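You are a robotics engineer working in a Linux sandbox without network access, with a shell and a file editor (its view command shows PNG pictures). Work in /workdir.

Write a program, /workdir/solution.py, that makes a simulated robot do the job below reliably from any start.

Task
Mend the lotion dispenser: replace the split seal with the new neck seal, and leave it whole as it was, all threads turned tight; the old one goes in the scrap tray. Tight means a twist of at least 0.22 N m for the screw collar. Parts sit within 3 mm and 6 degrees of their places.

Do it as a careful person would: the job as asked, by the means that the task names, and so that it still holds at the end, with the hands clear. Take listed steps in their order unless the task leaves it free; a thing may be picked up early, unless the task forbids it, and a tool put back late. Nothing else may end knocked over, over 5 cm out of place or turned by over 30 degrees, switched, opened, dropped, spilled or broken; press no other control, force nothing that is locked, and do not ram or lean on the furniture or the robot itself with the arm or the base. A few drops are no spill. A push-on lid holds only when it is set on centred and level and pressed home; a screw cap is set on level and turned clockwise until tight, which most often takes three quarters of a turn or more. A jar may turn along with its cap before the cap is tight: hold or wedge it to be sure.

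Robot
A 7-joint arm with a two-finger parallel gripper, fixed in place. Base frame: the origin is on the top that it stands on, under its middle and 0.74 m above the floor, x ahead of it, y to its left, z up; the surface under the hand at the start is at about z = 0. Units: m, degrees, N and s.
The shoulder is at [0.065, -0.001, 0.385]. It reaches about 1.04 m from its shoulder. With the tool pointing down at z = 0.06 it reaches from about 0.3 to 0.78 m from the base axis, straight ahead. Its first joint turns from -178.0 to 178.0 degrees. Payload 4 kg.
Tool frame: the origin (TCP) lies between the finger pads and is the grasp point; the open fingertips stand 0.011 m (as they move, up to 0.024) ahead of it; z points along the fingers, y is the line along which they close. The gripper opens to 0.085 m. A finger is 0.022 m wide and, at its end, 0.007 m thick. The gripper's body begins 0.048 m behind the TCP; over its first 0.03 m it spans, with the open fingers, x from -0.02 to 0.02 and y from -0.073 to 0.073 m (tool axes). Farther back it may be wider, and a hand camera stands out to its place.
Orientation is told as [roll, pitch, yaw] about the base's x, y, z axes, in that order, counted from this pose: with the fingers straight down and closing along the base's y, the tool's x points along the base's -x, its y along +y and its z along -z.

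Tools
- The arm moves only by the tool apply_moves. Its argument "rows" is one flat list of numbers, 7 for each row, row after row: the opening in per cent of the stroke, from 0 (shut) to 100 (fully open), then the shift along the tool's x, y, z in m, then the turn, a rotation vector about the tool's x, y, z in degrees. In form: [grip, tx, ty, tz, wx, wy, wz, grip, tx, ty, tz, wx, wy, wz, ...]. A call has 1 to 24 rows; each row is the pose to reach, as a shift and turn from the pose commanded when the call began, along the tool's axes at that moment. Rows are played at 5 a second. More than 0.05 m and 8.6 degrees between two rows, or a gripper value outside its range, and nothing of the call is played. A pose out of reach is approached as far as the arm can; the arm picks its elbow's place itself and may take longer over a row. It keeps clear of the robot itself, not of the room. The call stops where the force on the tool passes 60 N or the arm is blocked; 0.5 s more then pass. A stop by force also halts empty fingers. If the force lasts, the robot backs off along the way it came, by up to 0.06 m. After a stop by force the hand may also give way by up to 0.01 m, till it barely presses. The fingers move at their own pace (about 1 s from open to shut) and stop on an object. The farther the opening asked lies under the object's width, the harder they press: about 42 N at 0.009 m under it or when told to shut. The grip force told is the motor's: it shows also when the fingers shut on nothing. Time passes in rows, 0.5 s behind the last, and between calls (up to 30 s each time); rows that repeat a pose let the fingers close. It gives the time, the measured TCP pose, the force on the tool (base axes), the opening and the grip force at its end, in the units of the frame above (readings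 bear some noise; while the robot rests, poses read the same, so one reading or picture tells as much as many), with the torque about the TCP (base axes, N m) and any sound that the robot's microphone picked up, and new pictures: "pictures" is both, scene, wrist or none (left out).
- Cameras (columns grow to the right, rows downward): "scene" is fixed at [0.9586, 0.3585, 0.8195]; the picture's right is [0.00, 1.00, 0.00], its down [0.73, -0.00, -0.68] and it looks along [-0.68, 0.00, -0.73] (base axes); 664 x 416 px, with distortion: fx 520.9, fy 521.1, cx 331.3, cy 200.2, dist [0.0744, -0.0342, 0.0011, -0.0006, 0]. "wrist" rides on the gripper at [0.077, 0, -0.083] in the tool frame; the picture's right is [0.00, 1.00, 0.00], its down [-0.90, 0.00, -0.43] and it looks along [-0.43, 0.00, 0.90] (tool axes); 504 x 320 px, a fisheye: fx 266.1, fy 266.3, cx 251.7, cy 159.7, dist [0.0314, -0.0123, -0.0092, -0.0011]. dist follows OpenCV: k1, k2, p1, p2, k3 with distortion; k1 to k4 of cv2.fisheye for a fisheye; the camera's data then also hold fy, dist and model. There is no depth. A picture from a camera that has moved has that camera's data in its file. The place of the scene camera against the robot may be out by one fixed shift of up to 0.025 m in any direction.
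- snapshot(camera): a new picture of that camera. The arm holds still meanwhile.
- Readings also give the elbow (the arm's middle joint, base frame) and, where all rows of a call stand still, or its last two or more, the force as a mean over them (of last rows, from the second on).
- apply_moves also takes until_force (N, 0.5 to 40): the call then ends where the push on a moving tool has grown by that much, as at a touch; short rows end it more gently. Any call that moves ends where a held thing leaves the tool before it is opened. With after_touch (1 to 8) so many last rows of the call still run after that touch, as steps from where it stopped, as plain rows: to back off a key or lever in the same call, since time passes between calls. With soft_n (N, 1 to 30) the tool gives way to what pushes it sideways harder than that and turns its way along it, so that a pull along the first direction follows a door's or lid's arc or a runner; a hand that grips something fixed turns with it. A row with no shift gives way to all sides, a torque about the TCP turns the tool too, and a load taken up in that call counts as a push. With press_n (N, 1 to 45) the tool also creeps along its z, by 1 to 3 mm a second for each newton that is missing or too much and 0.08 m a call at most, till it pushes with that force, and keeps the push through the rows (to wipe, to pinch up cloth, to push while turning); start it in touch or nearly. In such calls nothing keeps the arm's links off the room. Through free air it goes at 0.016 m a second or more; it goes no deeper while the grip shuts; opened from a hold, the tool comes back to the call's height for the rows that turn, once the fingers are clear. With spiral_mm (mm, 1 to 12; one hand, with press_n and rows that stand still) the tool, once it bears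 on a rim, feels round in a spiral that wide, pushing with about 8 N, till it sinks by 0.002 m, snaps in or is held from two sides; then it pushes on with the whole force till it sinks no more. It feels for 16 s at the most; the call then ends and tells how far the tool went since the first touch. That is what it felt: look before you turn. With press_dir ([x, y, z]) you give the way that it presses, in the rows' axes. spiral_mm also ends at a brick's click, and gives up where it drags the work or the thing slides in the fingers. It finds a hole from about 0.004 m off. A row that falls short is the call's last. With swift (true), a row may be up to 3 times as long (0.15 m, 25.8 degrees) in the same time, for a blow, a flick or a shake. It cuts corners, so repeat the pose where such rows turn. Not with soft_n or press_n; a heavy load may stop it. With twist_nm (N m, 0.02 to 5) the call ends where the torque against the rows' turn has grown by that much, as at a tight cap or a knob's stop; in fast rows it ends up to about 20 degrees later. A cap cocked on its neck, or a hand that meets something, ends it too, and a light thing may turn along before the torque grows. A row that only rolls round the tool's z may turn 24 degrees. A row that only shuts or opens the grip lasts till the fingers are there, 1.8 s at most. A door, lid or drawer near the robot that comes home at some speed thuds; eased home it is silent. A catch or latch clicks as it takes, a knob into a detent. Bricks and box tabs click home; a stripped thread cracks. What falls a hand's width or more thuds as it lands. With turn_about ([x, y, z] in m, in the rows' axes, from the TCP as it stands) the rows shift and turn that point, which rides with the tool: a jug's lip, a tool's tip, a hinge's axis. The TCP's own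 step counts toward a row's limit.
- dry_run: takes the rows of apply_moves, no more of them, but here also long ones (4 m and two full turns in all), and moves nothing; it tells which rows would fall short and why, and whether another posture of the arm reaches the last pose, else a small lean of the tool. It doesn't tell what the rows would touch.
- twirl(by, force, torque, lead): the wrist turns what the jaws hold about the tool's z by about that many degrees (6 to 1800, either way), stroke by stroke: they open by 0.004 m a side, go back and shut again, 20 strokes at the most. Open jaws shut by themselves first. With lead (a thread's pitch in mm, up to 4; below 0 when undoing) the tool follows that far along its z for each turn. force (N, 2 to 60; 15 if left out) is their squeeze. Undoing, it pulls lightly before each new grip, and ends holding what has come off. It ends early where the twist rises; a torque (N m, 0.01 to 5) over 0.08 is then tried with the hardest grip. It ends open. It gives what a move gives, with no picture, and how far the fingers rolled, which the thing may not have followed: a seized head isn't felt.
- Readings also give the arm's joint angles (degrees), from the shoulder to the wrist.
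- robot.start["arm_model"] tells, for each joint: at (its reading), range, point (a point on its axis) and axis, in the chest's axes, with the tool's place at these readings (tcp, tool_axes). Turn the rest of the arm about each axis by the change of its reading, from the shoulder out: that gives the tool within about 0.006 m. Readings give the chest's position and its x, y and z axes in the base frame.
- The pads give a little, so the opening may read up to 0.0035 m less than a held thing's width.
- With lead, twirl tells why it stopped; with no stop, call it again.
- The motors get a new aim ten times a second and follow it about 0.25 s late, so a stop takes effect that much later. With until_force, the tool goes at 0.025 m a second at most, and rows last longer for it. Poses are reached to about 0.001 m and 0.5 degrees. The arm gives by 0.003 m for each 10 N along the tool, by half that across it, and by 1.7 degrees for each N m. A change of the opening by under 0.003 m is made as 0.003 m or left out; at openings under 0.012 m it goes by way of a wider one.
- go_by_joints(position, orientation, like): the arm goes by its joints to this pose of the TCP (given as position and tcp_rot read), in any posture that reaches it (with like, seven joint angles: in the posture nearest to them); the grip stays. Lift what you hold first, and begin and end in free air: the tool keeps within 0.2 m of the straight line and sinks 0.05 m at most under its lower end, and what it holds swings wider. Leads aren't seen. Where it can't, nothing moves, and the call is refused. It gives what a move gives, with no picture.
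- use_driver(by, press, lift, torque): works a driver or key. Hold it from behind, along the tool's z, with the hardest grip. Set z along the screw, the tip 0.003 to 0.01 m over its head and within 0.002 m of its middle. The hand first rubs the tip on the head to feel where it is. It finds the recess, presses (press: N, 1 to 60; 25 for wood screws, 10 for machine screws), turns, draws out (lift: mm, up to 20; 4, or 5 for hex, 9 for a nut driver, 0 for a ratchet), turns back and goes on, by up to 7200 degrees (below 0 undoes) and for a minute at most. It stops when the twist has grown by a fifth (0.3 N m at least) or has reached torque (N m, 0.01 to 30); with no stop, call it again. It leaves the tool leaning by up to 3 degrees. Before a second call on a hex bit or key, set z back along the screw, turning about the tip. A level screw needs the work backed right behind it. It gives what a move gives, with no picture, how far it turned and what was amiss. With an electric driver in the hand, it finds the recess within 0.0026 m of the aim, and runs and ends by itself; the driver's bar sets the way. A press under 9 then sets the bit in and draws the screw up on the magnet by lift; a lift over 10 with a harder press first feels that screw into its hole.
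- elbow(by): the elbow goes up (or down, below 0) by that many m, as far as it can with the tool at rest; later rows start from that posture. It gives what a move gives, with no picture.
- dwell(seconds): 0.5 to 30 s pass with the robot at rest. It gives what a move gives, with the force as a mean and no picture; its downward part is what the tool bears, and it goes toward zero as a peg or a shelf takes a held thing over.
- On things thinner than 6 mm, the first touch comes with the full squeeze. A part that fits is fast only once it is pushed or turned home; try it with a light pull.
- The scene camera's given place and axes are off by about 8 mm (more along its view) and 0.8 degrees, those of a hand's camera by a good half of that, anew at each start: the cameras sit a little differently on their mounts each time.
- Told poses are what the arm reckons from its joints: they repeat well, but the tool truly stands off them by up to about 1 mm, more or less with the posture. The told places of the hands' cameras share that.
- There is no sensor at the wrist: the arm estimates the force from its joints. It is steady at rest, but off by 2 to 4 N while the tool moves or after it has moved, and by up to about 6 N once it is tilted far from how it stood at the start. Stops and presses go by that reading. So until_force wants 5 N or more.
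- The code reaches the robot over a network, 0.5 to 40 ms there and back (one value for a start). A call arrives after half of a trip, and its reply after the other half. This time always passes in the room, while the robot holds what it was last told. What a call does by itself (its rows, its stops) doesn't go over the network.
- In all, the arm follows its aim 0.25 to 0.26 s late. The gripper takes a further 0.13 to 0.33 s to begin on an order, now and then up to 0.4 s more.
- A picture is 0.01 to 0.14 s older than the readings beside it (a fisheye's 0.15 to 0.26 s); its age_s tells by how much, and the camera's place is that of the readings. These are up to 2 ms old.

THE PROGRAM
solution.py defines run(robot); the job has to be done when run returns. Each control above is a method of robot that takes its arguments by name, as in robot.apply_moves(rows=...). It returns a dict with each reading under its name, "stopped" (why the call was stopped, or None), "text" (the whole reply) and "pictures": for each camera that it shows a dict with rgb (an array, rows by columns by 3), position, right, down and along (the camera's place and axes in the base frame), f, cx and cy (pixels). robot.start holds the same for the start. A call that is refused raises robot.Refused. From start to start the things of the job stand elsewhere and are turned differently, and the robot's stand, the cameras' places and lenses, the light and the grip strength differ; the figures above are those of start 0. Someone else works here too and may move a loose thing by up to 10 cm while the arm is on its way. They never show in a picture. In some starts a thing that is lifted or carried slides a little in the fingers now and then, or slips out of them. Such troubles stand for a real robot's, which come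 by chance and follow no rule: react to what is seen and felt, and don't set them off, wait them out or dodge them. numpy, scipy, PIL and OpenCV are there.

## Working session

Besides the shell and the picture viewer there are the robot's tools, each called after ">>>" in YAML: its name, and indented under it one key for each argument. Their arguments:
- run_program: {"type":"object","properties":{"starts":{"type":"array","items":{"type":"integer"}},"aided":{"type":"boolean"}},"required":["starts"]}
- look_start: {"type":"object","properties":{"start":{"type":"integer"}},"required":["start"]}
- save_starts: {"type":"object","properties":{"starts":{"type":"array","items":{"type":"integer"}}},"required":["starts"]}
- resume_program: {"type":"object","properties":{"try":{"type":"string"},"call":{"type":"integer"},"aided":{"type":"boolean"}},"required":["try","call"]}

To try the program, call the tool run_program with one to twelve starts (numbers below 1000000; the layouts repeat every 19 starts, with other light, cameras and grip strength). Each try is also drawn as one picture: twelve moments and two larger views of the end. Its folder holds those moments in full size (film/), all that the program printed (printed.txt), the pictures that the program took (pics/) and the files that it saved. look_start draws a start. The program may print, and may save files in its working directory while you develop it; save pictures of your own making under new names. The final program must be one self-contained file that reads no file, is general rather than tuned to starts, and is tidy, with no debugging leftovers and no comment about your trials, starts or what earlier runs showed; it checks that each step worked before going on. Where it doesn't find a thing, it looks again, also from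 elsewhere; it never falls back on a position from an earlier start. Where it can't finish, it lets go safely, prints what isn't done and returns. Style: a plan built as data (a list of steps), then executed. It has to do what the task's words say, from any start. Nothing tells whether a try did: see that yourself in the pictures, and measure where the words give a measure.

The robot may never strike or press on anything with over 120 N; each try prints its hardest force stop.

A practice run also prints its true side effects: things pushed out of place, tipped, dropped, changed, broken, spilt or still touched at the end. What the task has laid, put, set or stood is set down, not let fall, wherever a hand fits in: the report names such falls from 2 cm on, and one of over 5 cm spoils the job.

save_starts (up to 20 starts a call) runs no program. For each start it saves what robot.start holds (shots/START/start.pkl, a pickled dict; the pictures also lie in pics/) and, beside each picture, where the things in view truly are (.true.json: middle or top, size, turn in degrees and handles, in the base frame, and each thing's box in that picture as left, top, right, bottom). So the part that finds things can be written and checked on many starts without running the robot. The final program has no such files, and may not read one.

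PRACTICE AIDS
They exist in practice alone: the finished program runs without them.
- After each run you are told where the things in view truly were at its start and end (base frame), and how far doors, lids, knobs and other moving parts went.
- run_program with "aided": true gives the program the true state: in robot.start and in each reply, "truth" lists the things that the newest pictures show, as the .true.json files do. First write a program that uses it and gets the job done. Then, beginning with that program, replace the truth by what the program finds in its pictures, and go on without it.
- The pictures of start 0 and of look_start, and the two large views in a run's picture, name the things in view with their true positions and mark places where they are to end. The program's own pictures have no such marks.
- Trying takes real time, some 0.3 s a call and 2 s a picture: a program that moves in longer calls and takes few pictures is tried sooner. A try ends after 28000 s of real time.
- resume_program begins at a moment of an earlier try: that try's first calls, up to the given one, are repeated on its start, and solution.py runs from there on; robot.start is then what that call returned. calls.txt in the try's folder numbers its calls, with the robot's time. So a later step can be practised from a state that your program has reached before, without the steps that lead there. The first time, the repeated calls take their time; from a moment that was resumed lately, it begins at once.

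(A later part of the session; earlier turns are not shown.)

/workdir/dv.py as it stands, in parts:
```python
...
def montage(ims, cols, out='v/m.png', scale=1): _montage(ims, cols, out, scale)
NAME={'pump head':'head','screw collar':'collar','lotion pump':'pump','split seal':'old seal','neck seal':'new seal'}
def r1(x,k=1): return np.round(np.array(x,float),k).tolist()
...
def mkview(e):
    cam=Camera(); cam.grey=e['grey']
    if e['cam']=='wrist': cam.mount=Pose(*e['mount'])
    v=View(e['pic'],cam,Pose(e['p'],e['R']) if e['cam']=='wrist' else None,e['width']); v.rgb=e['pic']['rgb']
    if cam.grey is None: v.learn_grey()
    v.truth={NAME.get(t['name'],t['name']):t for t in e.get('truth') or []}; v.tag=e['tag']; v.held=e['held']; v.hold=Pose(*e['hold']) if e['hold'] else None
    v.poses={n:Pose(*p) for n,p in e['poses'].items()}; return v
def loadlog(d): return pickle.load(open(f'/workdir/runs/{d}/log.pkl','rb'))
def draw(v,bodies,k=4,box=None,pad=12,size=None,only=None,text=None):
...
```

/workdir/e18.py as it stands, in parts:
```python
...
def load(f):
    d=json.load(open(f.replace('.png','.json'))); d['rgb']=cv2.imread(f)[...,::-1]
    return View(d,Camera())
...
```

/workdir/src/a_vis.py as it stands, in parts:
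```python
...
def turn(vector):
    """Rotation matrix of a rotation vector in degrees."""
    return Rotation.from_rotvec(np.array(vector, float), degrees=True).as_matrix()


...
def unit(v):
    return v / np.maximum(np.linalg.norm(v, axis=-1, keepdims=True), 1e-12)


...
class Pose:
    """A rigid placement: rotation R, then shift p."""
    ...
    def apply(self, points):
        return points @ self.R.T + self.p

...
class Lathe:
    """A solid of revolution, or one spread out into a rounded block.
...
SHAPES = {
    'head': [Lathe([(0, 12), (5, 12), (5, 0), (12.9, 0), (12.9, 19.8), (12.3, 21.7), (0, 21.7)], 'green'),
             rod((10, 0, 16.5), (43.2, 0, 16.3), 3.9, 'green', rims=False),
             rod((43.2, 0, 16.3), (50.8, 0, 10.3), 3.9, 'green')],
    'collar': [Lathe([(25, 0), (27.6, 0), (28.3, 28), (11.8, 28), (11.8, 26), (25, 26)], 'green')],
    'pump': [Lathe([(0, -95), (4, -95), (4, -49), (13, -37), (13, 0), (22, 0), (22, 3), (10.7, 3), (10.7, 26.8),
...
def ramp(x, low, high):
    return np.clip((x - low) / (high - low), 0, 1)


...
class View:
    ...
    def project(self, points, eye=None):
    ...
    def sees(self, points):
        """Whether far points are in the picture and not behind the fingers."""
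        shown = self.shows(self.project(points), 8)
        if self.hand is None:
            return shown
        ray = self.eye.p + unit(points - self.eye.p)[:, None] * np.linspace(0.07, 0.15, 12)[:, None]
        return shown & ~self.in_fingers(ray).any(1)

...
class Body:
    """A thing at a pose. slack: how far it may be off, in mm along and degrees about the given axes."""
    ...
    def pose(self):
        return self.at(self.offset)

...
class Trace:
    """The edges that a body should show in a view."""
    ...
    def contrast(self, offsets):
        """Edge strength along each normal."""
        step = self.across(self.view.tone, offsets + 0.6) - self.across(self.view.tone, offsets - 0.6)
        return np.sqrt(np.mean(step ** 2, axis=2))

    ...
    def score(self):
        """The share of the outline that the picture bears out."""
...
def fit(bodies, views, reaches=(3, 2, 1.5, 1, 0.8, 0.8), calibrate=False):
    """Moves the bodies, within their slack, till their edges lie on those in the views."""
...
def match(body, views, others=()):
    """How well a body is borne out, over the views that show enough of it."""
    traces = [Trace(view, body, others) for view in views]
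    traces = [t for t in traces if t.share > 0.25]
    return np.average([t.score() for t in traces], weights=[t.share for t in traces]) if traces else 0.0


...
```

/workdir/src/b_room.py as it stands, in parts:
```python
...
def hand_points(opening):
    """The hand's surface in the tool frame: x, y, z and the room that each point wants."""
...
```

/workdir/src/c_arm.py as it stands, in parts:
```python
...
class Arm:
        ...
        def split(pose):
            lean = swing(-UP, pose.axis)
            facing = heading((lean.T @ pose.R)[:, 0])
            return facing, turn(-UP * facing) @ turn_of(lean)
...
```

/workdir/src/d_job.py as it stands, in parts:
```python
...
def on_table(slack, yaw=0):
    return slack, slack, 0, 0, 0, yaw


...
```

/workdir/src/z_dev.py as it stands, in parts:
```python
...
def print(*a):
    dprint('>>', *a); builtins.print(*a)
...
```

View /workdir/v/m.png

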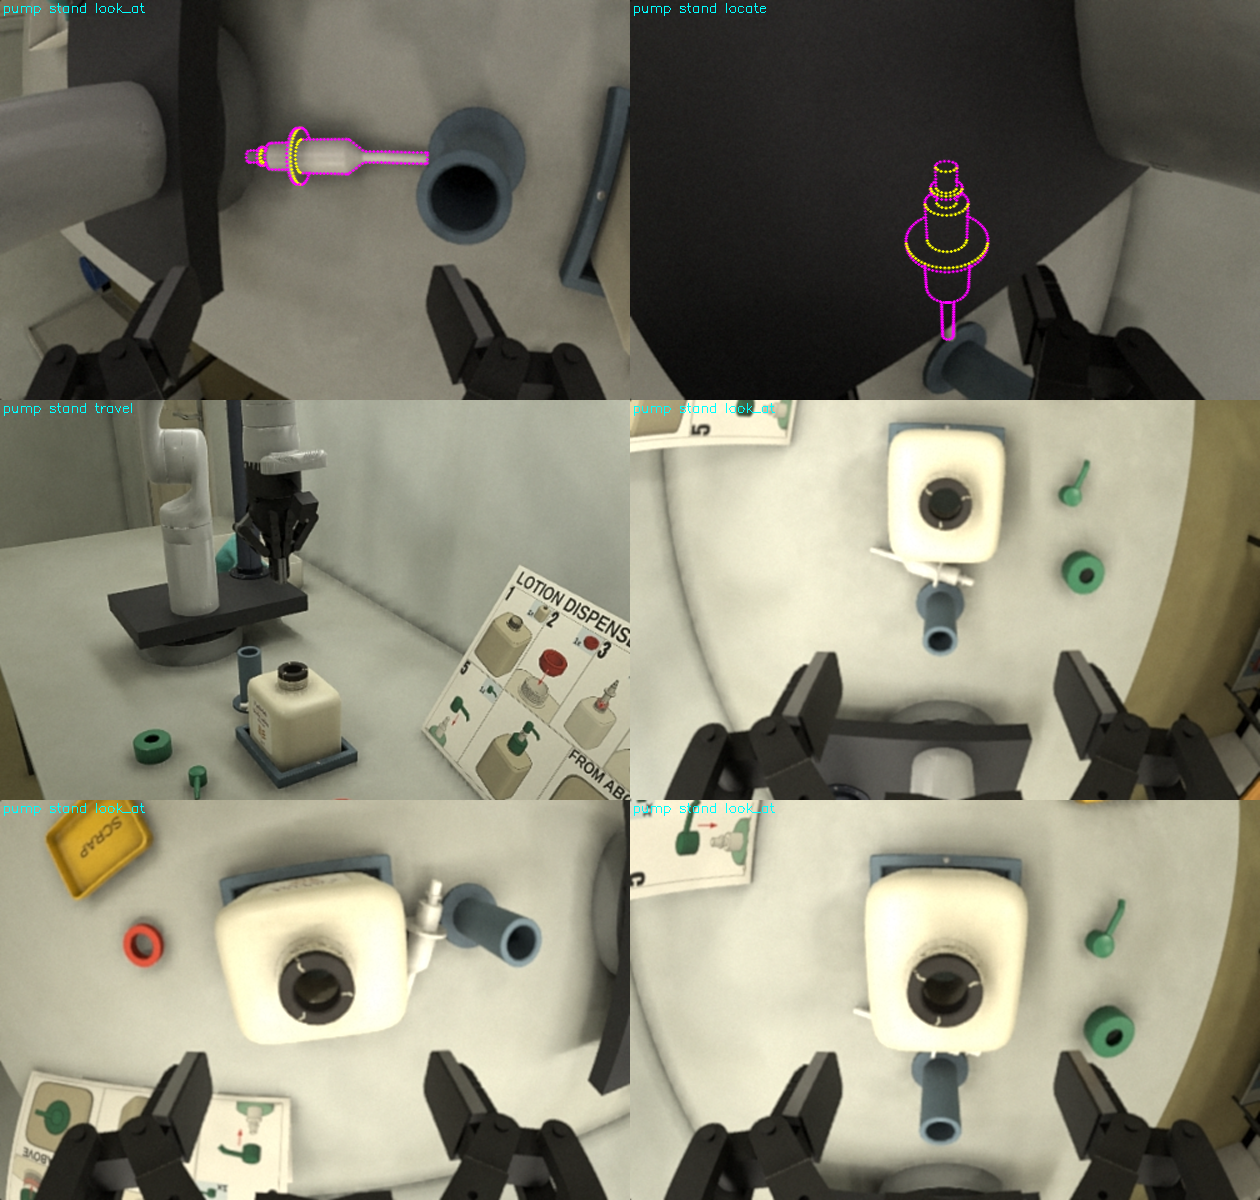

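```bash
cd /workdir; cat > e21.py <<'E'
from dv import *
import itertools
ims=[]
def plate(v,x0,x1,y0,y1,z0,z1,k=2,box=None):
    im=v.rgb[:,:,::-1].copy(); im=cv2.resize(np.uint8(np.clip(255*(im/255.)**0.6,0,255)),None,fx=k,fy=k,interpolation=cv2.INTER_CUBIC)
    C=np.array(list(itertools.product((x0,x1),(y0,y1),(z0,z1))))
    for a,b in itertools.combinations(C,2):
        if (a!=b).sum()==1:
            for p in v.project(np.linspace(a,b,40)): cv2.circle(im,tuple(np.int32((p+0.5)*k)),1,(255,0,255),-1)
    if box: im=im[box[1]*k:box[3]*k,box[0]*k:box[2]*k]
    return im
P=tuple(map(float,sys.argv[1:7]))
L=loadlog('030_start205')
ims.append(plate(mkview(L[23]),*P,box=(60,60,380,260)))
ims.append(plate(mkview(L[24]),*P,box=(100,120,420,320)))
L=loadlog('030_start203')
ims.append(plate(mkview(L[26]),*P,box=(0,0,320,280)))
e=[e for e in L if e['cam']=='scene'][0]
ims.append(plate(mkview(e),*P,box=(60,40,380,320)))
montage(ims,2)
E
python3 e21.py -0.05 0.125 -0.17 0.17 0.08 0.105
```

```text
(no output)
```

View /workdir/v/m.png

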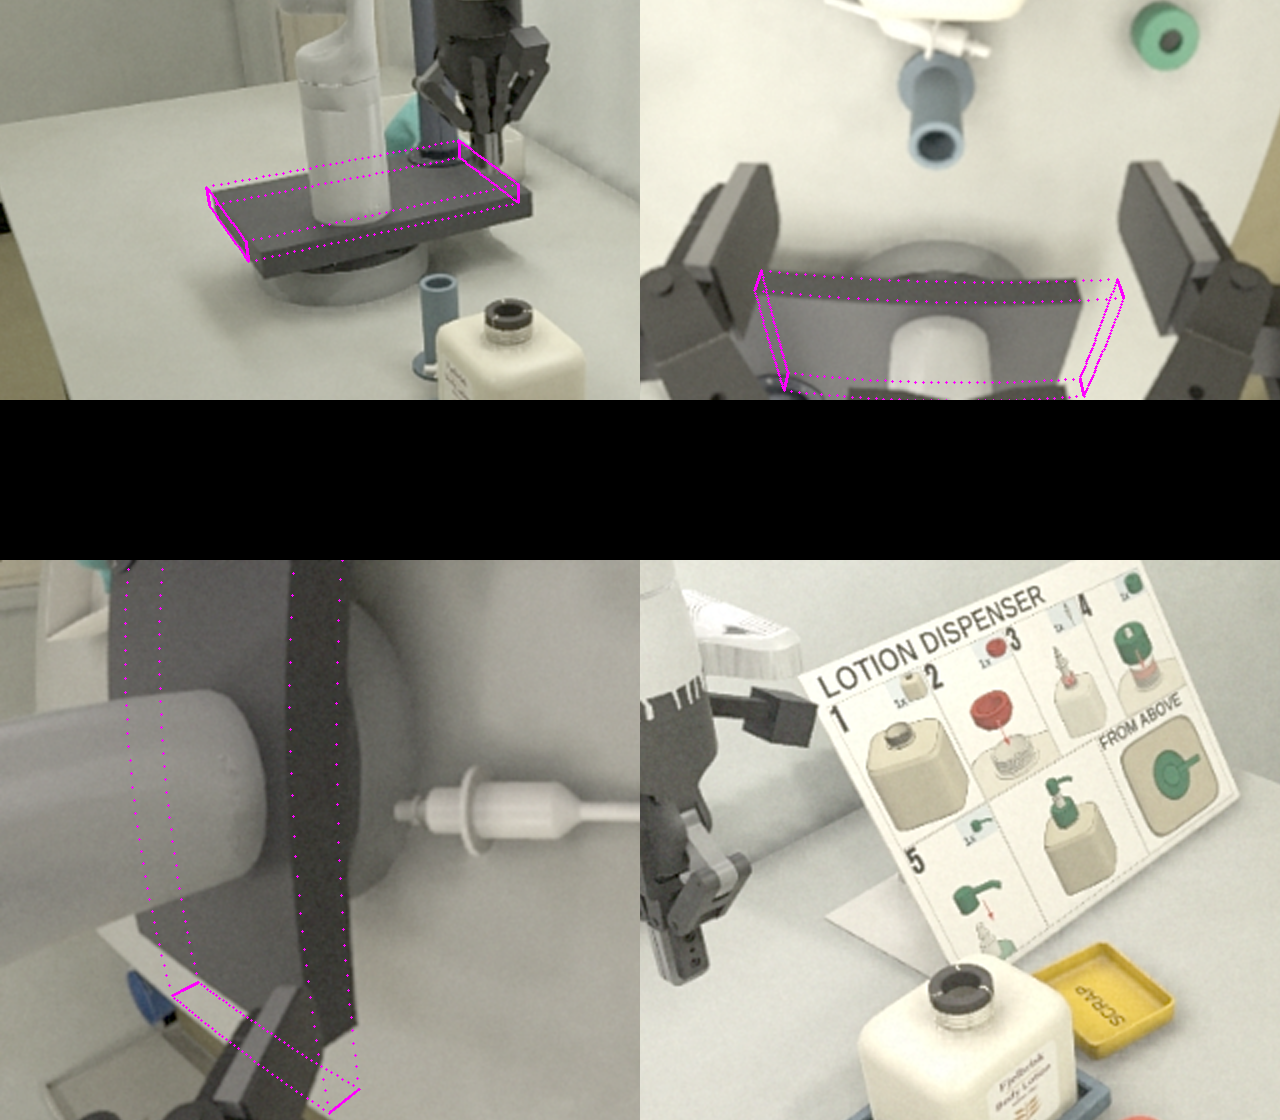

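```bash
cd /workdir; cat > e22.py <<'E'
from dv import *
ims=[]
for run in ('030_start203','030_start205','030_start211','030_start204','030_start208','030_start200'):
    L=loadlog(run)
    for e in [e for e in L if e['cam']=='scene'][:2]:
        v=mkview(e); hand=Pose(e['p'],e['R'])
        pts=hand.apply(hand_points(0.05)[:,:3]); px=v.project(pts)
        lo,hi=np.int32(px.min(0)-15),np.int32(px.max(0)+15)
        if lo[0]<0 or hi[0]>664 or hi[1]>416: continue
        lo=np.maximum(lo,0)
        if hi[1]-lo[1]<170: continue
        k=560/(hi[1]-lo[1])
        im=cv2.resize(np.uint8(255*(v.rgb[lo[1]:hi[1],lo[0]:hi[0],::-1]/255.)**0.6),None,fx=k,fy=k,interpolation=cv2.INTER_CUBIC)
        for p in px: cv2.circle(im,tuple(np.int32((p-lo+0.5)*k)),1,(255,0,255),-1)
        ims.append(im)
print(len(ims)); montage(ims[:4],4)
E
python3 e22.py
```

```text
8
```

View /workdir/v/m.png

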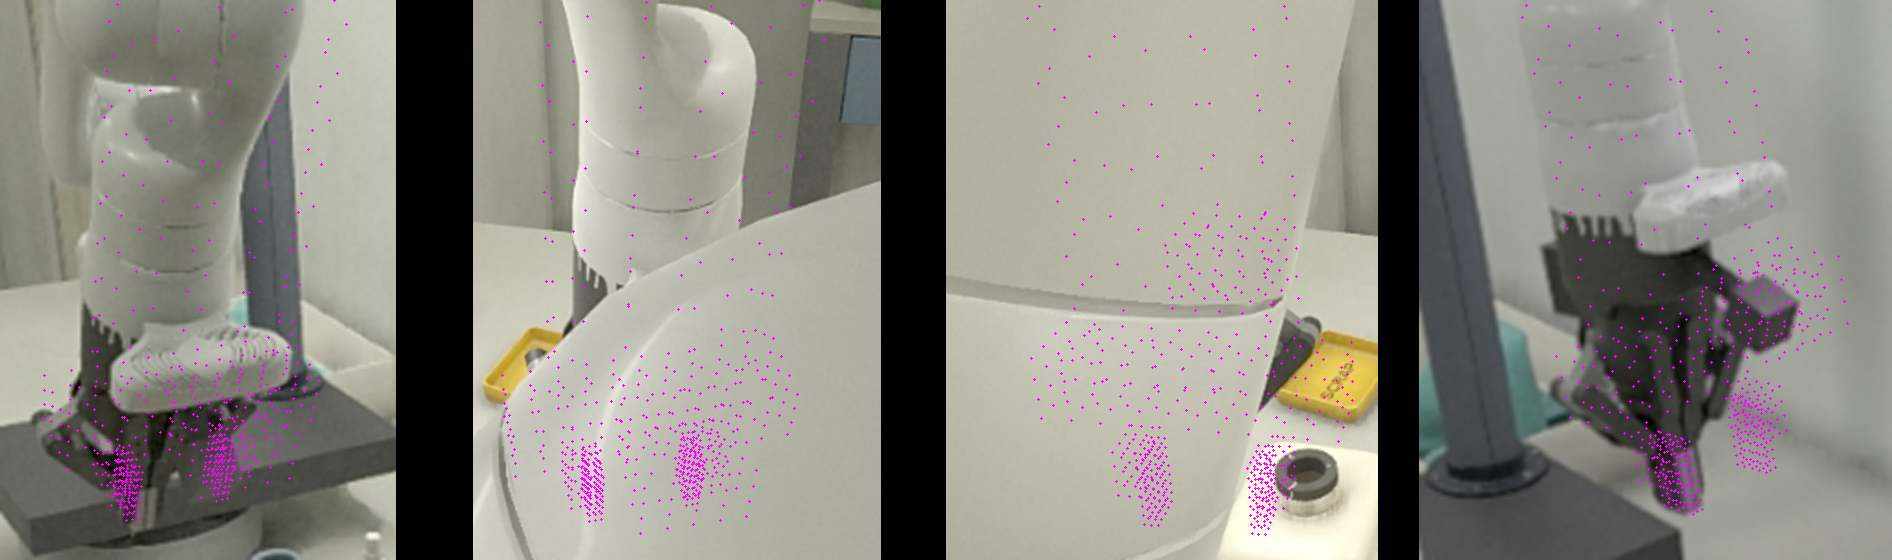

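```bash
cd /workdir; cat > e23.py <<'E'
from dv import *
ims=[]
L=loadlog('030_start211')
for i in (85,86,87,88,108,109,110,111):
    v=mkview(L[i]); t=v.truth.get('collar'); print(i,v.tag,t and (t['centre'],t['tilt'],t.get('size')))
    if not t: continue
    c=np.array(t['centre']); pose=Pose(c+[0,0,0.014],turn(X*180))
    b=Body('collar',pose,on_table(3)); fit([b],[v])
    ims.append(draw(v,[b],size=(320,320),text=f'{i} {match(b,[v]):.2f}'))
montage(ims,4)
E
python3 e23.py
```

```text
85 collar bottl look_at ([0.397, 0.172, 0.014], 180, [0.056, 0.056, 0.028])
86 collar bottl look_at ([0.397, 0.172, 0.014], 180, [0.056, 0.056, 0.028])
87 collar bottl look_at ([0.397, 0.172, 0.014], 180, [0.056, 0.056, 0.028])
88 collar bottl locate ([0.397, 0.172, 0.014], 180, [0.056, 0.056, 0.028])
108 collar bottl look_at ([0.385, 0.167, 0.014], 180, [0.056, 0.056, 0.028])
109 collar bottl look_at ([0.385, 0.167, 0.014], 180, [0.056, 0.056, 0.028])
110 collar bottl look_at ([0.385, 0.167, 0.014], 180, [0.056, 0.056, 0.028])
111 collar bottl locate ([0.385, 0.167, 0.014], 180, [0.056, 0.056, 0.028])
```

View /workdir/v/m.png

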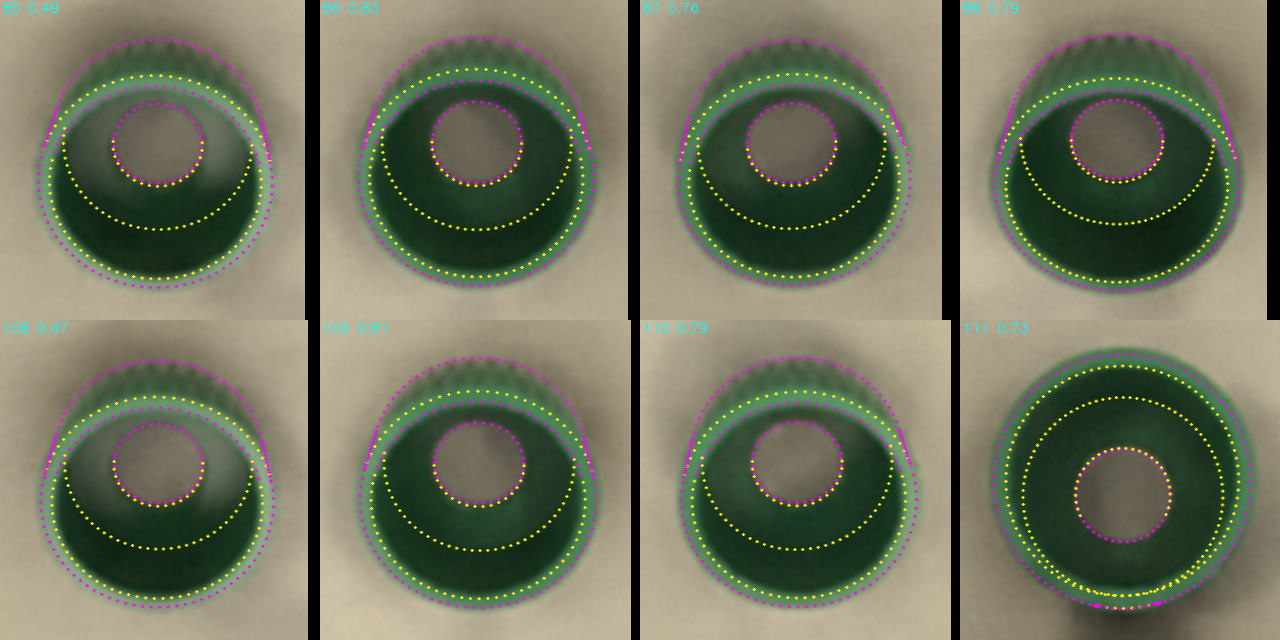

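```bash
cd /workdir; cat > e24.py <<'E'
from dv import *
data=[]
for run in sorted(glob.glob('runs/030_*')):
    L=loadlog(run[5:])
    for i,e in enumerate(L):
        if e['cam']!='wrist' or not e.get('truth') or e['held'] or not e['poses']: continue
        t=[t for t in e['truth'] if t['name']=='screw collar']
        if not t: continue
        t=t[0]; c=np.array(t['centre'])
        if np.linalg.norm(e['p']-c)>0.13 or t['tilt'] not in (0,180) or 'collar' not in e['tag'] and 'turn' not in e['tag']: continue
        data.append((mkview(e),c,t['tilt']))
    del L
print(len(data))
for ro,ri,rt in ((27.6,25,28.3),(28.0,24.7,28.3),(28.3,24.7,28.3),(28.5,24.7,28.3),(28.3,24.3,28.3),(28.3,25,28.3)):
    SHAPES['collar']=[Lathe([(ri, 0), (ro, 0), (rt, 28), (11.8, 28), (11.8, 26), (ri, 26)], 'green')]
    out={}
    for v,c,tilt in data:
        P=[Pose(c-[0,0,0.014]),Pose(c+[0,0,0.014],turn(X*180))]
        if tilt: P=P[::-1]
        oth=[Body(n,p) for n,p in v.poses.items() if n!='collar']
        b=Body('collar',P[0],on_table(3)); fit([b]+oth,[v]); s=match(b,[v],oth)
        f=Body('collar',b.pose,(3,3,4,4,4,0),pivot=(0,0,0.014)); fit([f]+oth,[v])
        w=Body('collar',P[1],on_table(3)); fit([w]+oth,[v]); sw=match(w,[v],oth)
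        e=(b.pose.p-P[0].p)*1000; fw=unit(v.hand.R[:,0]*[1,1,0])
        out.setdefault((tilt,c[2]>0.1),[]).append((s,sw,e@fw,np.linalg.norm(e),(f.pose.p-P[0].p)[2]*1000))
    print(ro,ri,rt,' | '.join(f"{k} n{len(a)} {r1(np.mean(a,0),2)}" for k,a in sorted(out.items())))
E
python3 e24.py
```

```text
69
27.6 25 28.3 (0, np.False_) n26 [0.83, 0.51, -0.35, 1.13, -0.58] | (0, np.True_) n25 [0.74, 0.53, -0.1, 0.76, -0.66] | (180, np.False_) n18 [0.68, 0.67, -0.45, 1.25, -0.97]
28.0 24.7 28.3 (0, np.False_) n26 [0.82, 0.53, -0.44, 1.15, -1.07] | (0, np.True_) n25 [0.71, 0.53, -0.16, 0.75, -1.01] | (180, np.False_) n18 [0.78, 0.65, -0.42, 1.23, -0.47]
28.3 24.7 28.3 (0, np.False_) n26 [0.8, 0.51, -0.5, 1.16, -1.37] | (0, np.True_) n25 [0.69, 0.52, -0.22, 0.76, -1.28] | (180, np.False_) n18 [0.81, 0.63, -0.44, 1.21, -1.07]
28.5 24.7 28.3 (0, np.False_) n26 [0.79, 0.51, -0.54, 1.18, -1.53] | (0, np.True_) n25 [0.68, 0.52, -0.24, 0.77, -1.46] | (180, np.False_) n18 [0.82, 0.62, -0.45, 1.2, -1.47]
28.3 24.3 28.3 (0, np.False_) n26 [0.8, 0.52, -0.52, 1.17, -1.41] | (0, np.True_) n25 [0.7, 0.53, -0.21, 0.76, -1.29] | (180, np.False_) n18 [0.81, 0.62, -0.43, 1.2, -0.12]
28.3 25 28.3 (0, np.False_) n26 [0.8, 0.52, -0.48, 1.16, -1.34] | (0, np.True_) n25 [0.69, 0.53, -0.21, 0.76, -1.28] | (180, np.False_) n18 [0.8, 0.64, -0.46, 1.21, -1.73]
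```

```bash
cd /workdir; cat > e25.py <<'E'
from dv import *
data=[]
for run in sorted(glob.glob('runs/030_*'))+sorted(glob.glob('runs/025_*')):
    L=loadlog(run[5:])
    for i,e in enumerate(L):
        if e['cam']!='wrist' or not e.get('truth') or e['held'] or not e['poses']: continue
        for t in e['truth']:
            n=NAME.get(t['name'])
            if n not in ('collar','old seal','new seal'): continue
            c=np.array(t['centre'])
            if np.linalg.norm(e['p']-c)>0.12 or t['tilt'] not in (0,180) or c[2]>0.05: continue
            v=mkview(e)
            if v.sees(c[None])[0]: data.append((n,v,c,t['tilt']))
    del L
print(len(data))
SHAPES['collar']=[Lathe([(24.5, 0), (27.9, 0), (28.3, 28), (11.8, 28), (11.8, 26), (24.5, 26)], 'green')]
def crease(t):
    strength = t.contrast(np.arange(-3, 3.1, 0.5)); near = strength[:, 4:9].max(1)
    sharp = ramp(near, 0.1, 0.25) * ramp(near / (strength.max(1) + 1e-6), 0.6, 0.95)
    return sharp.sum()/len(sharp), sharp[~t.outline].mean(), sharp[t.outline].mean()
out={}
for n,v,c,tilt in data:
    h=0.014 if n=='collar' else 0.0078
    P=[Pose(c-[0,0,h]),Pose(c+[0,0,h],turn(X*180))]
    if tilt: P=P[::-1]
    oth=[Body(m,p) for m,p in v.poses.items() if m!=n]
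    r=[]
    for p in P:
        b=Body(n,p,on_table(3)); fit([b]+oth,[v]); t=Trace(v,b,oth); r.append((t.score(),*crease(t)))
    out.setdefault((n,tilt),[]).append(np.array(r[0])-r[1])
for k,a in sorted(out.items()): print(k,len(a),'mean',r1(np.mean(a,0),2),'min',r1(np.min(a,0),2))
E
python3 e25.py
```

```text
Traceback (most recent call last):
  File "/workdir/e25.py", line 4, in <module>
    L=loadlog(run[5:])
  File "/workdir/dv.py", line 16, in loadlog
    def loadlog(d): return pickle.load(open(f'/workdir/runs/{d}/log.pkl','rb'))
                                       ~~~~^^^^^^^^^^^^^^^^^^^^^^^^^^^^^^^^^^^
FileNotFoundError: [Errno 2] No such file or directory: '/workdir/runs/025_start203/log.pkl'
```

```bash
cd /workdir; sed -i "s/^for run in .*/for run in [p[:-8] for p in sorted(glob.glob('runs\/0[23]*\/log.pkl'))][-22:]:/" e25.py; time python3 e25.py; du -sh runs; df -h . | tail -1
```

```text
159
('collar', 0) 38 mean [0.29, 0.4, 0.49, 0.27] min [0.2, 0.34, 0.34, 0.2]
('collar', 180) 19 mean [0.12, 0.15, 0.19, 0.15] min [-0.1, 0.07, 0.04, -0.02]
('new seal', 0) 28 mean [0.45, 0.45, 0.45, 0.43] min [0.28, 0.33, 0.24, 0.28]
('new seal', 180) 6 mean [0.11, 0.09, 0.05, 0.11] min [0.08, 0.07, -0.02, 0.07]
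('old seal', 0) 15 mean [0.34, 0.35, 0.29, 0.36] min [0.25, 0.2, -0.04, 0.27]
('old seal', 180) 53 mean [0.22, 0.15, 0.11, 0.16] min [0.1, 0.07, -0.05, 0.05]
2.1G	runs
/dev/vda        252G  3.5G   78G   5% /
real	0m21.193s
user	0m20.553s
sys	0m0.812s
```

```bash
cd /workdir; sed -n 42,66p runs/030_start206/dev.txt | cut -c1-260; cat > e26.py <<'E'
from dv import *
L=loadlog('030_start206')
idx=[i for i,e in enumerate(L) if 'pump' in e['tag']]
ims=[]
for i in idx[2:14]:
    v=mkview(L[i]); t=v.truth.get('pump'); print(i,v.tag,L[i]['call'],r1(v.hand.p,3) if v.hand else '',t and (t['centre'],t['tilt']))
    ims.append(draw(v,[Body('pump',v.poses['pump'])] if 'pump' in v.poses else [],box=(0,0,504,320) if L[i]['cam']=='wrist' else (80,40,584,360),k=0.9,text=f'{i} {v.tag}'))
montage(ims,4)
E
python3 e26.py
```

```text
INJECT pump #93 from [-0.04, 0.0, 0.29] to [-0.1, -0.001, 0.117] tilt 95
>>   pump: injected drop
    recover #96 held None [330.0, 109.0, 337.0]
    inspect [20] #111 pump False [262.1, 90.0, 21.7]
    inspect [23] #122 pump False [262.1, 92.5, 21.7]
    inspect [27] #139 pump False [284.6, 85.0, 21.7]
    inspect [30] #151 pump False [279.6, 85.0, 21.7]
    inspect [34] #166 pump False [399.7, 110.1, 143.0]
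    #173 358.8 apply_moves  {'heard': 'thud'} [0.2789, 0.1492, 0.1151] [-0.3, 1.2, 2.7] 0.0853
    #177 364.8 apply_moves  {'heard': 'thud, thud'} [0.2993, 0.163, 0.1552] [-0.8, 0.7, 2.2] 0.0853
    inspect [37] #180 pump False [272.1, 135.0, 21.7]
    inspect [42] #200 pump False [399.7, 110.1, 143.0]
    inspect [46] #215 pump False [399.7, 110.1, 143.0]
    inspect [50] #229 pump False [399.7, 110.1, 143.0]
    inspect [53] #247 pump False [340.0, 449.4, 21.7]
    inspect [58] #266 pump False [399.7, 110.1, 143.0]
    #279 535.7 apply_moves stopped in row 5: the arm was blocked (hand on something out {} [0.3985, 0.3907, 0.1236] [-1.5, -3.9, 4.3] 0.0853
>>   pump: stopped in row 5: the arm was blocked (hand on something outside); the commanded pose is now the measured one
    recover #281 held None [396.0, 396.0, 168.0]
    change_posture #307 (np.int64(35),)
    inspect [64] #315 pump False [370.0, 491.9, 21.7]
    change_posture #328 (np.int64(35),)
    change_posture #349 (np.int64(35),)
    inspect [67] #358 pump False [370.0, 489.4, 21.7]
    inspect [71] #384 pump False [964.4, 513.7, 21.7]
16 pump stand travel 93  ([0.3, 0.108, 0.117], 95)
17 pump stand look_at 100 [0.336, 0.111, 0.33] ([0.3, 0.108, 0.117], 95)
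18 pump stand look_at 104 [0.277, 0.105, 0.145] ([0.297, 0.107, 0.117], 95)
19 pump stand look_at 107 [0.278, 0.105, 0.145] ([0.297, 0.11, 0.117], 95)
20 pump stand look_at 111 [0.277, 0.105, 0.145] ([0.297, 0.11, 0.117], 95)
21 pump stand look_at 116 [0.278, 0.107, 0.145] ([0.296, 0.108, 0.116], 95)
22 pump stand look_at 119 [0.278, 0.108, 0.144] ([0.296, 0.113, 0.117], 95)
23 pump stand look_at 122 [0.278, 0.108, 0.144] ([0.296, 0.113, 0.117], 95)
24 pump stand look_at 126 [0.335, 0.111, 0.33] ([0.296, 0.113, 0.117], 95)
25 pump stand look_at 131 [0.308, 0.1, 0.174] ([0.296, 0.113, 0.117], 95)
26 pump stand look_at 135 [0.301, 0.097, 0.145] ([0.296, 0.113, 0.117], 95)
27 pump stand look_at 139 [0.308, 0.101, 0.173] ([0.296, 0.113, 0.117], 95)
```

View /workdir/v/m.png

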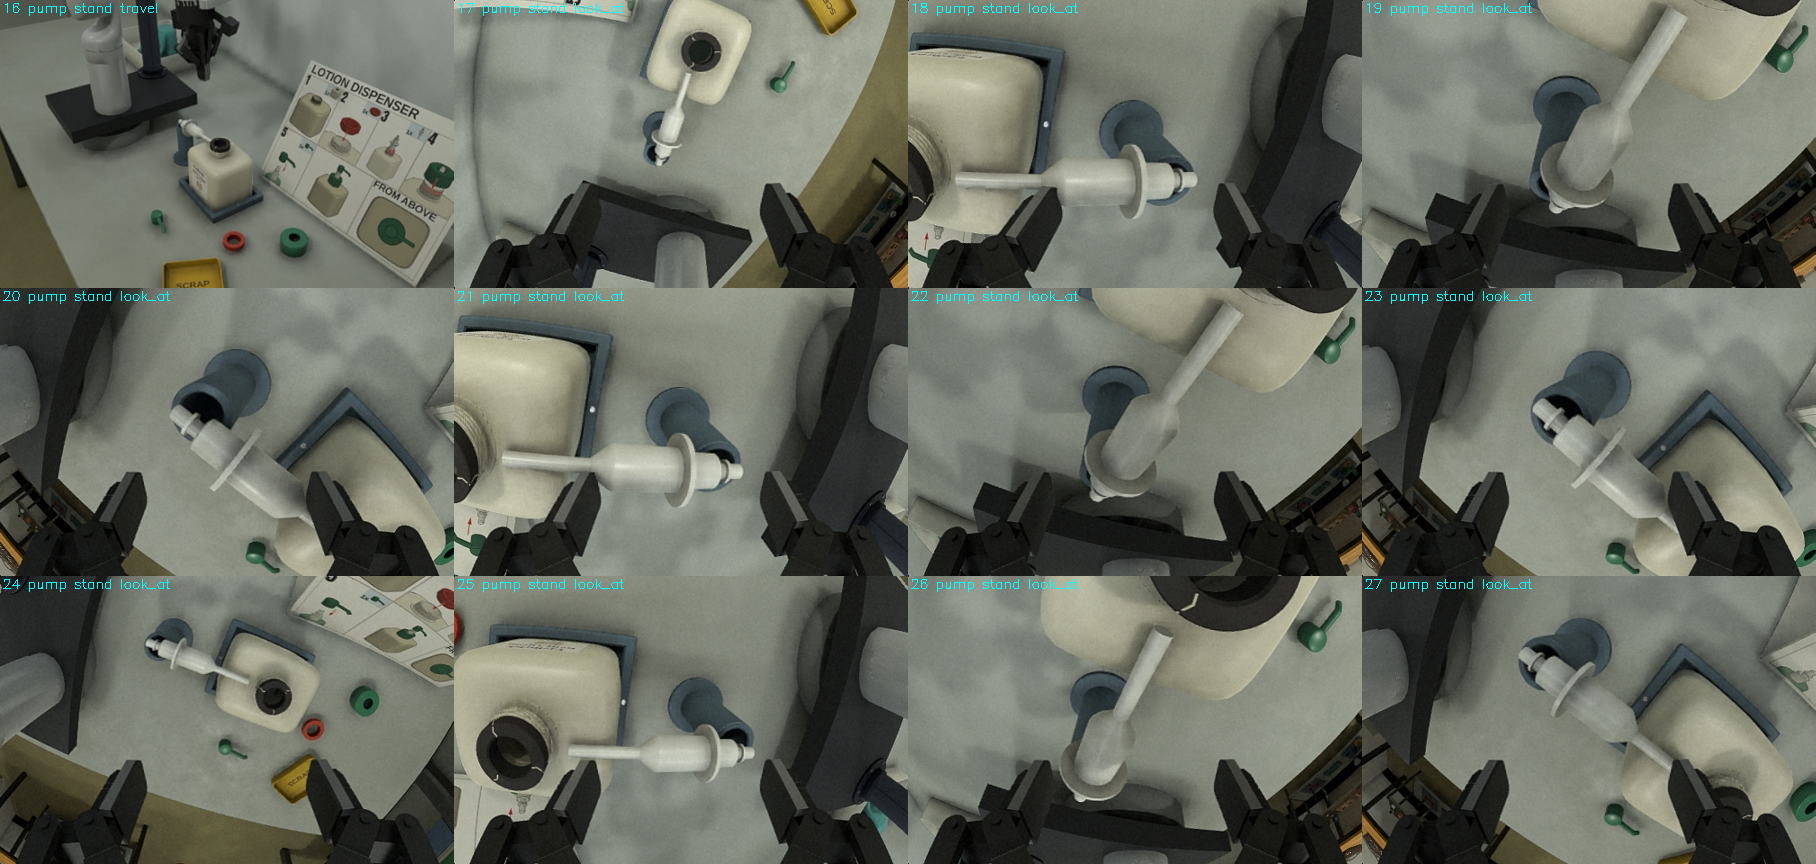

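```bash
cd /workdir; for f in runs/*/dev.txt; do awk -v f=${f:5:13} '/^==/{step=$0; inj=0} /INJECT/{inj=1} /slipped out|not in the fingers/{ if(!inj){print f, substr(step,4,44), "|", substr(prev,1,22), substr(prev,index(prev,"{}"),60); inj=1} } {prev=$0}' $f; done | cut -c1-170
python3 - <<'E'
import json,glob,numpy as np
for d in sorted(glob.glob('/workdir/shots/*'),key=lambda s:int(s.split('/')[-1]))[:19]:
    T={}
    for f in glob.glob(d+'/pics/*.true.json'):
        j=json.load(open(f)); j=j if isinstance(j,list) else j.get('things',j)
        for t in j: T[t['name']]=t
    b=T.get('bulk lotion bottle'); l=[t for n,t in T.items() if 'leaflet' in n]
    if not b or not l: print(d[-2:],list(T)[:0]); continue
    a=np.radians(b['yaw']); 
    h=T.get('pump head'); u=np.array(h['centre'][:2])-b['centre'][:2]; a=np.radians(h['yaw']); R=np.array([[np.cos(a),np.sin(a)],[-np.sin(a),np.cos(a)]])
    for t in l: print(d[-2:],t['name'],np.round(R@(np.array(t['centre'][:2])-b['centre'][:2]),3),t['centre'][2],t['size'],round((t['yaw']-h['yaw']+180)%360-180),t.get('tilt'))
E
```

```text
020_start101/ press the head on #213 t=433.1 |     #227 452.9 apply_m {} [0.4504, -0.0328, 0.2356] [0.2, -0.1, 1.9] 0.0
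020_start103/ fit the new seal #126 t=230.5 |     #134 241.6 apply_m {} [0.5433, -0.022, 0.0434] [-1.3, 0.9, -1.4] 0.0404
020_start104/ put the split seal in the scrap tray #100 t= |     #109 210.1 apply_m {} [0.1679, 0.5311, 0.1731] [-2.9, -0.8, -1.5] 0.0387
020_start106/ put the split seal in the scrap tray #95 t=1 |     #106 205.5 apply_m {} [0.4992, 0.1606, 0.1719] [-0.4, -1.3, -0.2] 0.0387
023_start202/ fit the new seal #175 t=302.9 |     choose_stop bottle     choose_stop bottle tilt 0 lean 1U roll 0 at [240.0, 537.
030_start203/ unscrew the collar #43 t=66.8 |     #61 151.8 apply_mo     #61 151.8 apply_moves stopped in row 11: the held thing 
/0 dispenser leaflet [0.192 0.223] 0.133 [0.42, 0.193, 0.265] -6 0
/1 []
/2 []
/3 []
/4 []
/5 []
/6 []
/7 []
/8 dispenser leaflet [0.318 0.254] 0.133 [0.42, 0.193, 0.265] 3 0
/9 []
10 dispenser leaflet [0.223 0.213] 0.133 [0.42, 0.193, 0.265] -2 0
11 []
12 []
13 dispenser leaflet [0.299 0.213] 0.133 [0.42, 0.193, 0.265] 1 0
14 []
15 []
16 []
17 []
18 []
```

```bash
cd /workdir; ls runs/030_start200; cat runs/030_start200/printed.txt | head -30 | cut -c1-250; cat e16.py
```

```text
calls.txt
dev.txt
film
film.png
log.pkl
pics
printed.txt
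solution.py
  head: injected drop
  pump: injected drop
  new seal: injected drop
  pump: injected drop
  head: injected drop
The dispenser is mended.
from dv import *
log=loadlog(sys.argv[1]); V=[mkview(e) for e in log]
job=Job.__new__(Job); job.room=room=Room(); job.held=None; job.spout_turn=0
for v in V[:6]: v.camera=V[7].camera; room.note_table(v)
room.bench=V[7].poses['nest']
f=lambda h:f"lean {angle_between(h.axis,-UP):.0f}{'U' if h.R[2,0]>0 else 'D'} roll {posture(h).joints[6]:.0f} st {strain(h,room.bench):.0f}"
def show(name,where,pose=None):
    if pose is not None: room.poses[name]=pose
    pose=room.poses[name]; t0=time.time()
    try: h=job.choose_grip(name,where)
    except Trouble as e: print(name,e); return
    t1=time.time()
    job.held=name; job.hold=squared(name,pose,-h.R[:,1]).inverse()*h; del room.poses[name]
    st,hp=job.choose_stop(where); job.held=None; room.poses[name]=pose; t2=time.time()
    print(f"{name} tilt {pose.tilt:.0f} -> {where}: pick {f(h)} | {st.where} tilt {st.pose.tilt:.0f} {f(hp)} drop {((hp*job.hold.inverse()).p[2]-st.pose.p[2])*1000:.1f} | axis pt {r1(job.hold.local(PARTS[name].middle*UP)*1000)} {t1-t0:.1f}+{t2-t1:.1f}s")
def at(name,where):
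    return [v for v,e in zip(V,log) if e['tag'].startswith((name+' '+where)[:12])][0]
if __name__=='__main__':
  for name,where in(('head','table'),('collar','table'),('pump','stand'),('old seal','tray'),('new seal','bottle'),('pump','bottle'),('collar','bottle'),('head','bottle')):
    room.poses=dict(at(name,where).poses); show(name,where)
  for name,where in(('new seal','bottle'),('pump','bottle'),('collar','bottle'),('head','bottle')):
    for uv in ((0.0,-0.25),(-0.12,0.22)):
      room.poses=dict(at(name,where).poses); spot=room.poses['bottle'].apply(np.array([*uv,0]))
      for up in (RESTS[name] if name!='head' else [(-0.2,1,-0.2),-UP]):
        for yaw in (0,100,220):
            if up is UP or yaw and name!='head' and up[2]==-1: continue
            show(name,where,resting(name,up,spot,yaw))
```

```bash
cd /workdir; cat > e27.py <<'E'
import pickle,glob,numpy as np
for p in sorted(glob.glob('runs/*/log.pkl')):
    try: L=pickle.load(open(p,'rb'))
    except Exception as e: continue
    last={}; out=[]
    for i,e in enumerate(L):
        for t in (e.get('truth') or []):
            n=t['name']
            if n in('pump head','screw collar','lotion pump','split seal'): continue
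            c=np.array(t['centre'])
            if n in last and np.linalg.norm(c-last[n])>0.012 and not (n=='neck seal' and ('new seal' in e['tag'] or c[2]>0.1)): out.append(f"{n} {e['tag'][:14]} {np.linalg.norm(c-last[n]):.3f}")
            last[n]=c
    if out: print(p[5:18],out[:4])
print(list(last))
E
python3 e27.py
```

```text
Traceback (most recent call last):
  File "/workdir/e27.py", line 10, in <module>
    c=np.array(t['centre'])
               ~^^^^^^^^^^
KeyError: 'centre'
```

```bash
cd /workdir; sed -i "s/            n=t\['name'\]/            n=t['name']\n            if 'centre' not in t: continue/" e27.py; python3 e27.py
```

```text
016_start13/l ['neck seal find neck seal 0.037', 'neck seal find neck seal 0.052']
030_start206/ ['dispenser leaflet pump stand loo 0.038', 'dispenser leaflet pump stand loo 0.110', 'dispenser leaflet pump stand loo 0.036', 'dispenser leaflet pump stand loo 0.017']
['neck seal', 'bulk lotion bottle', 'dispenser leaflet', 'scrap tray']
```

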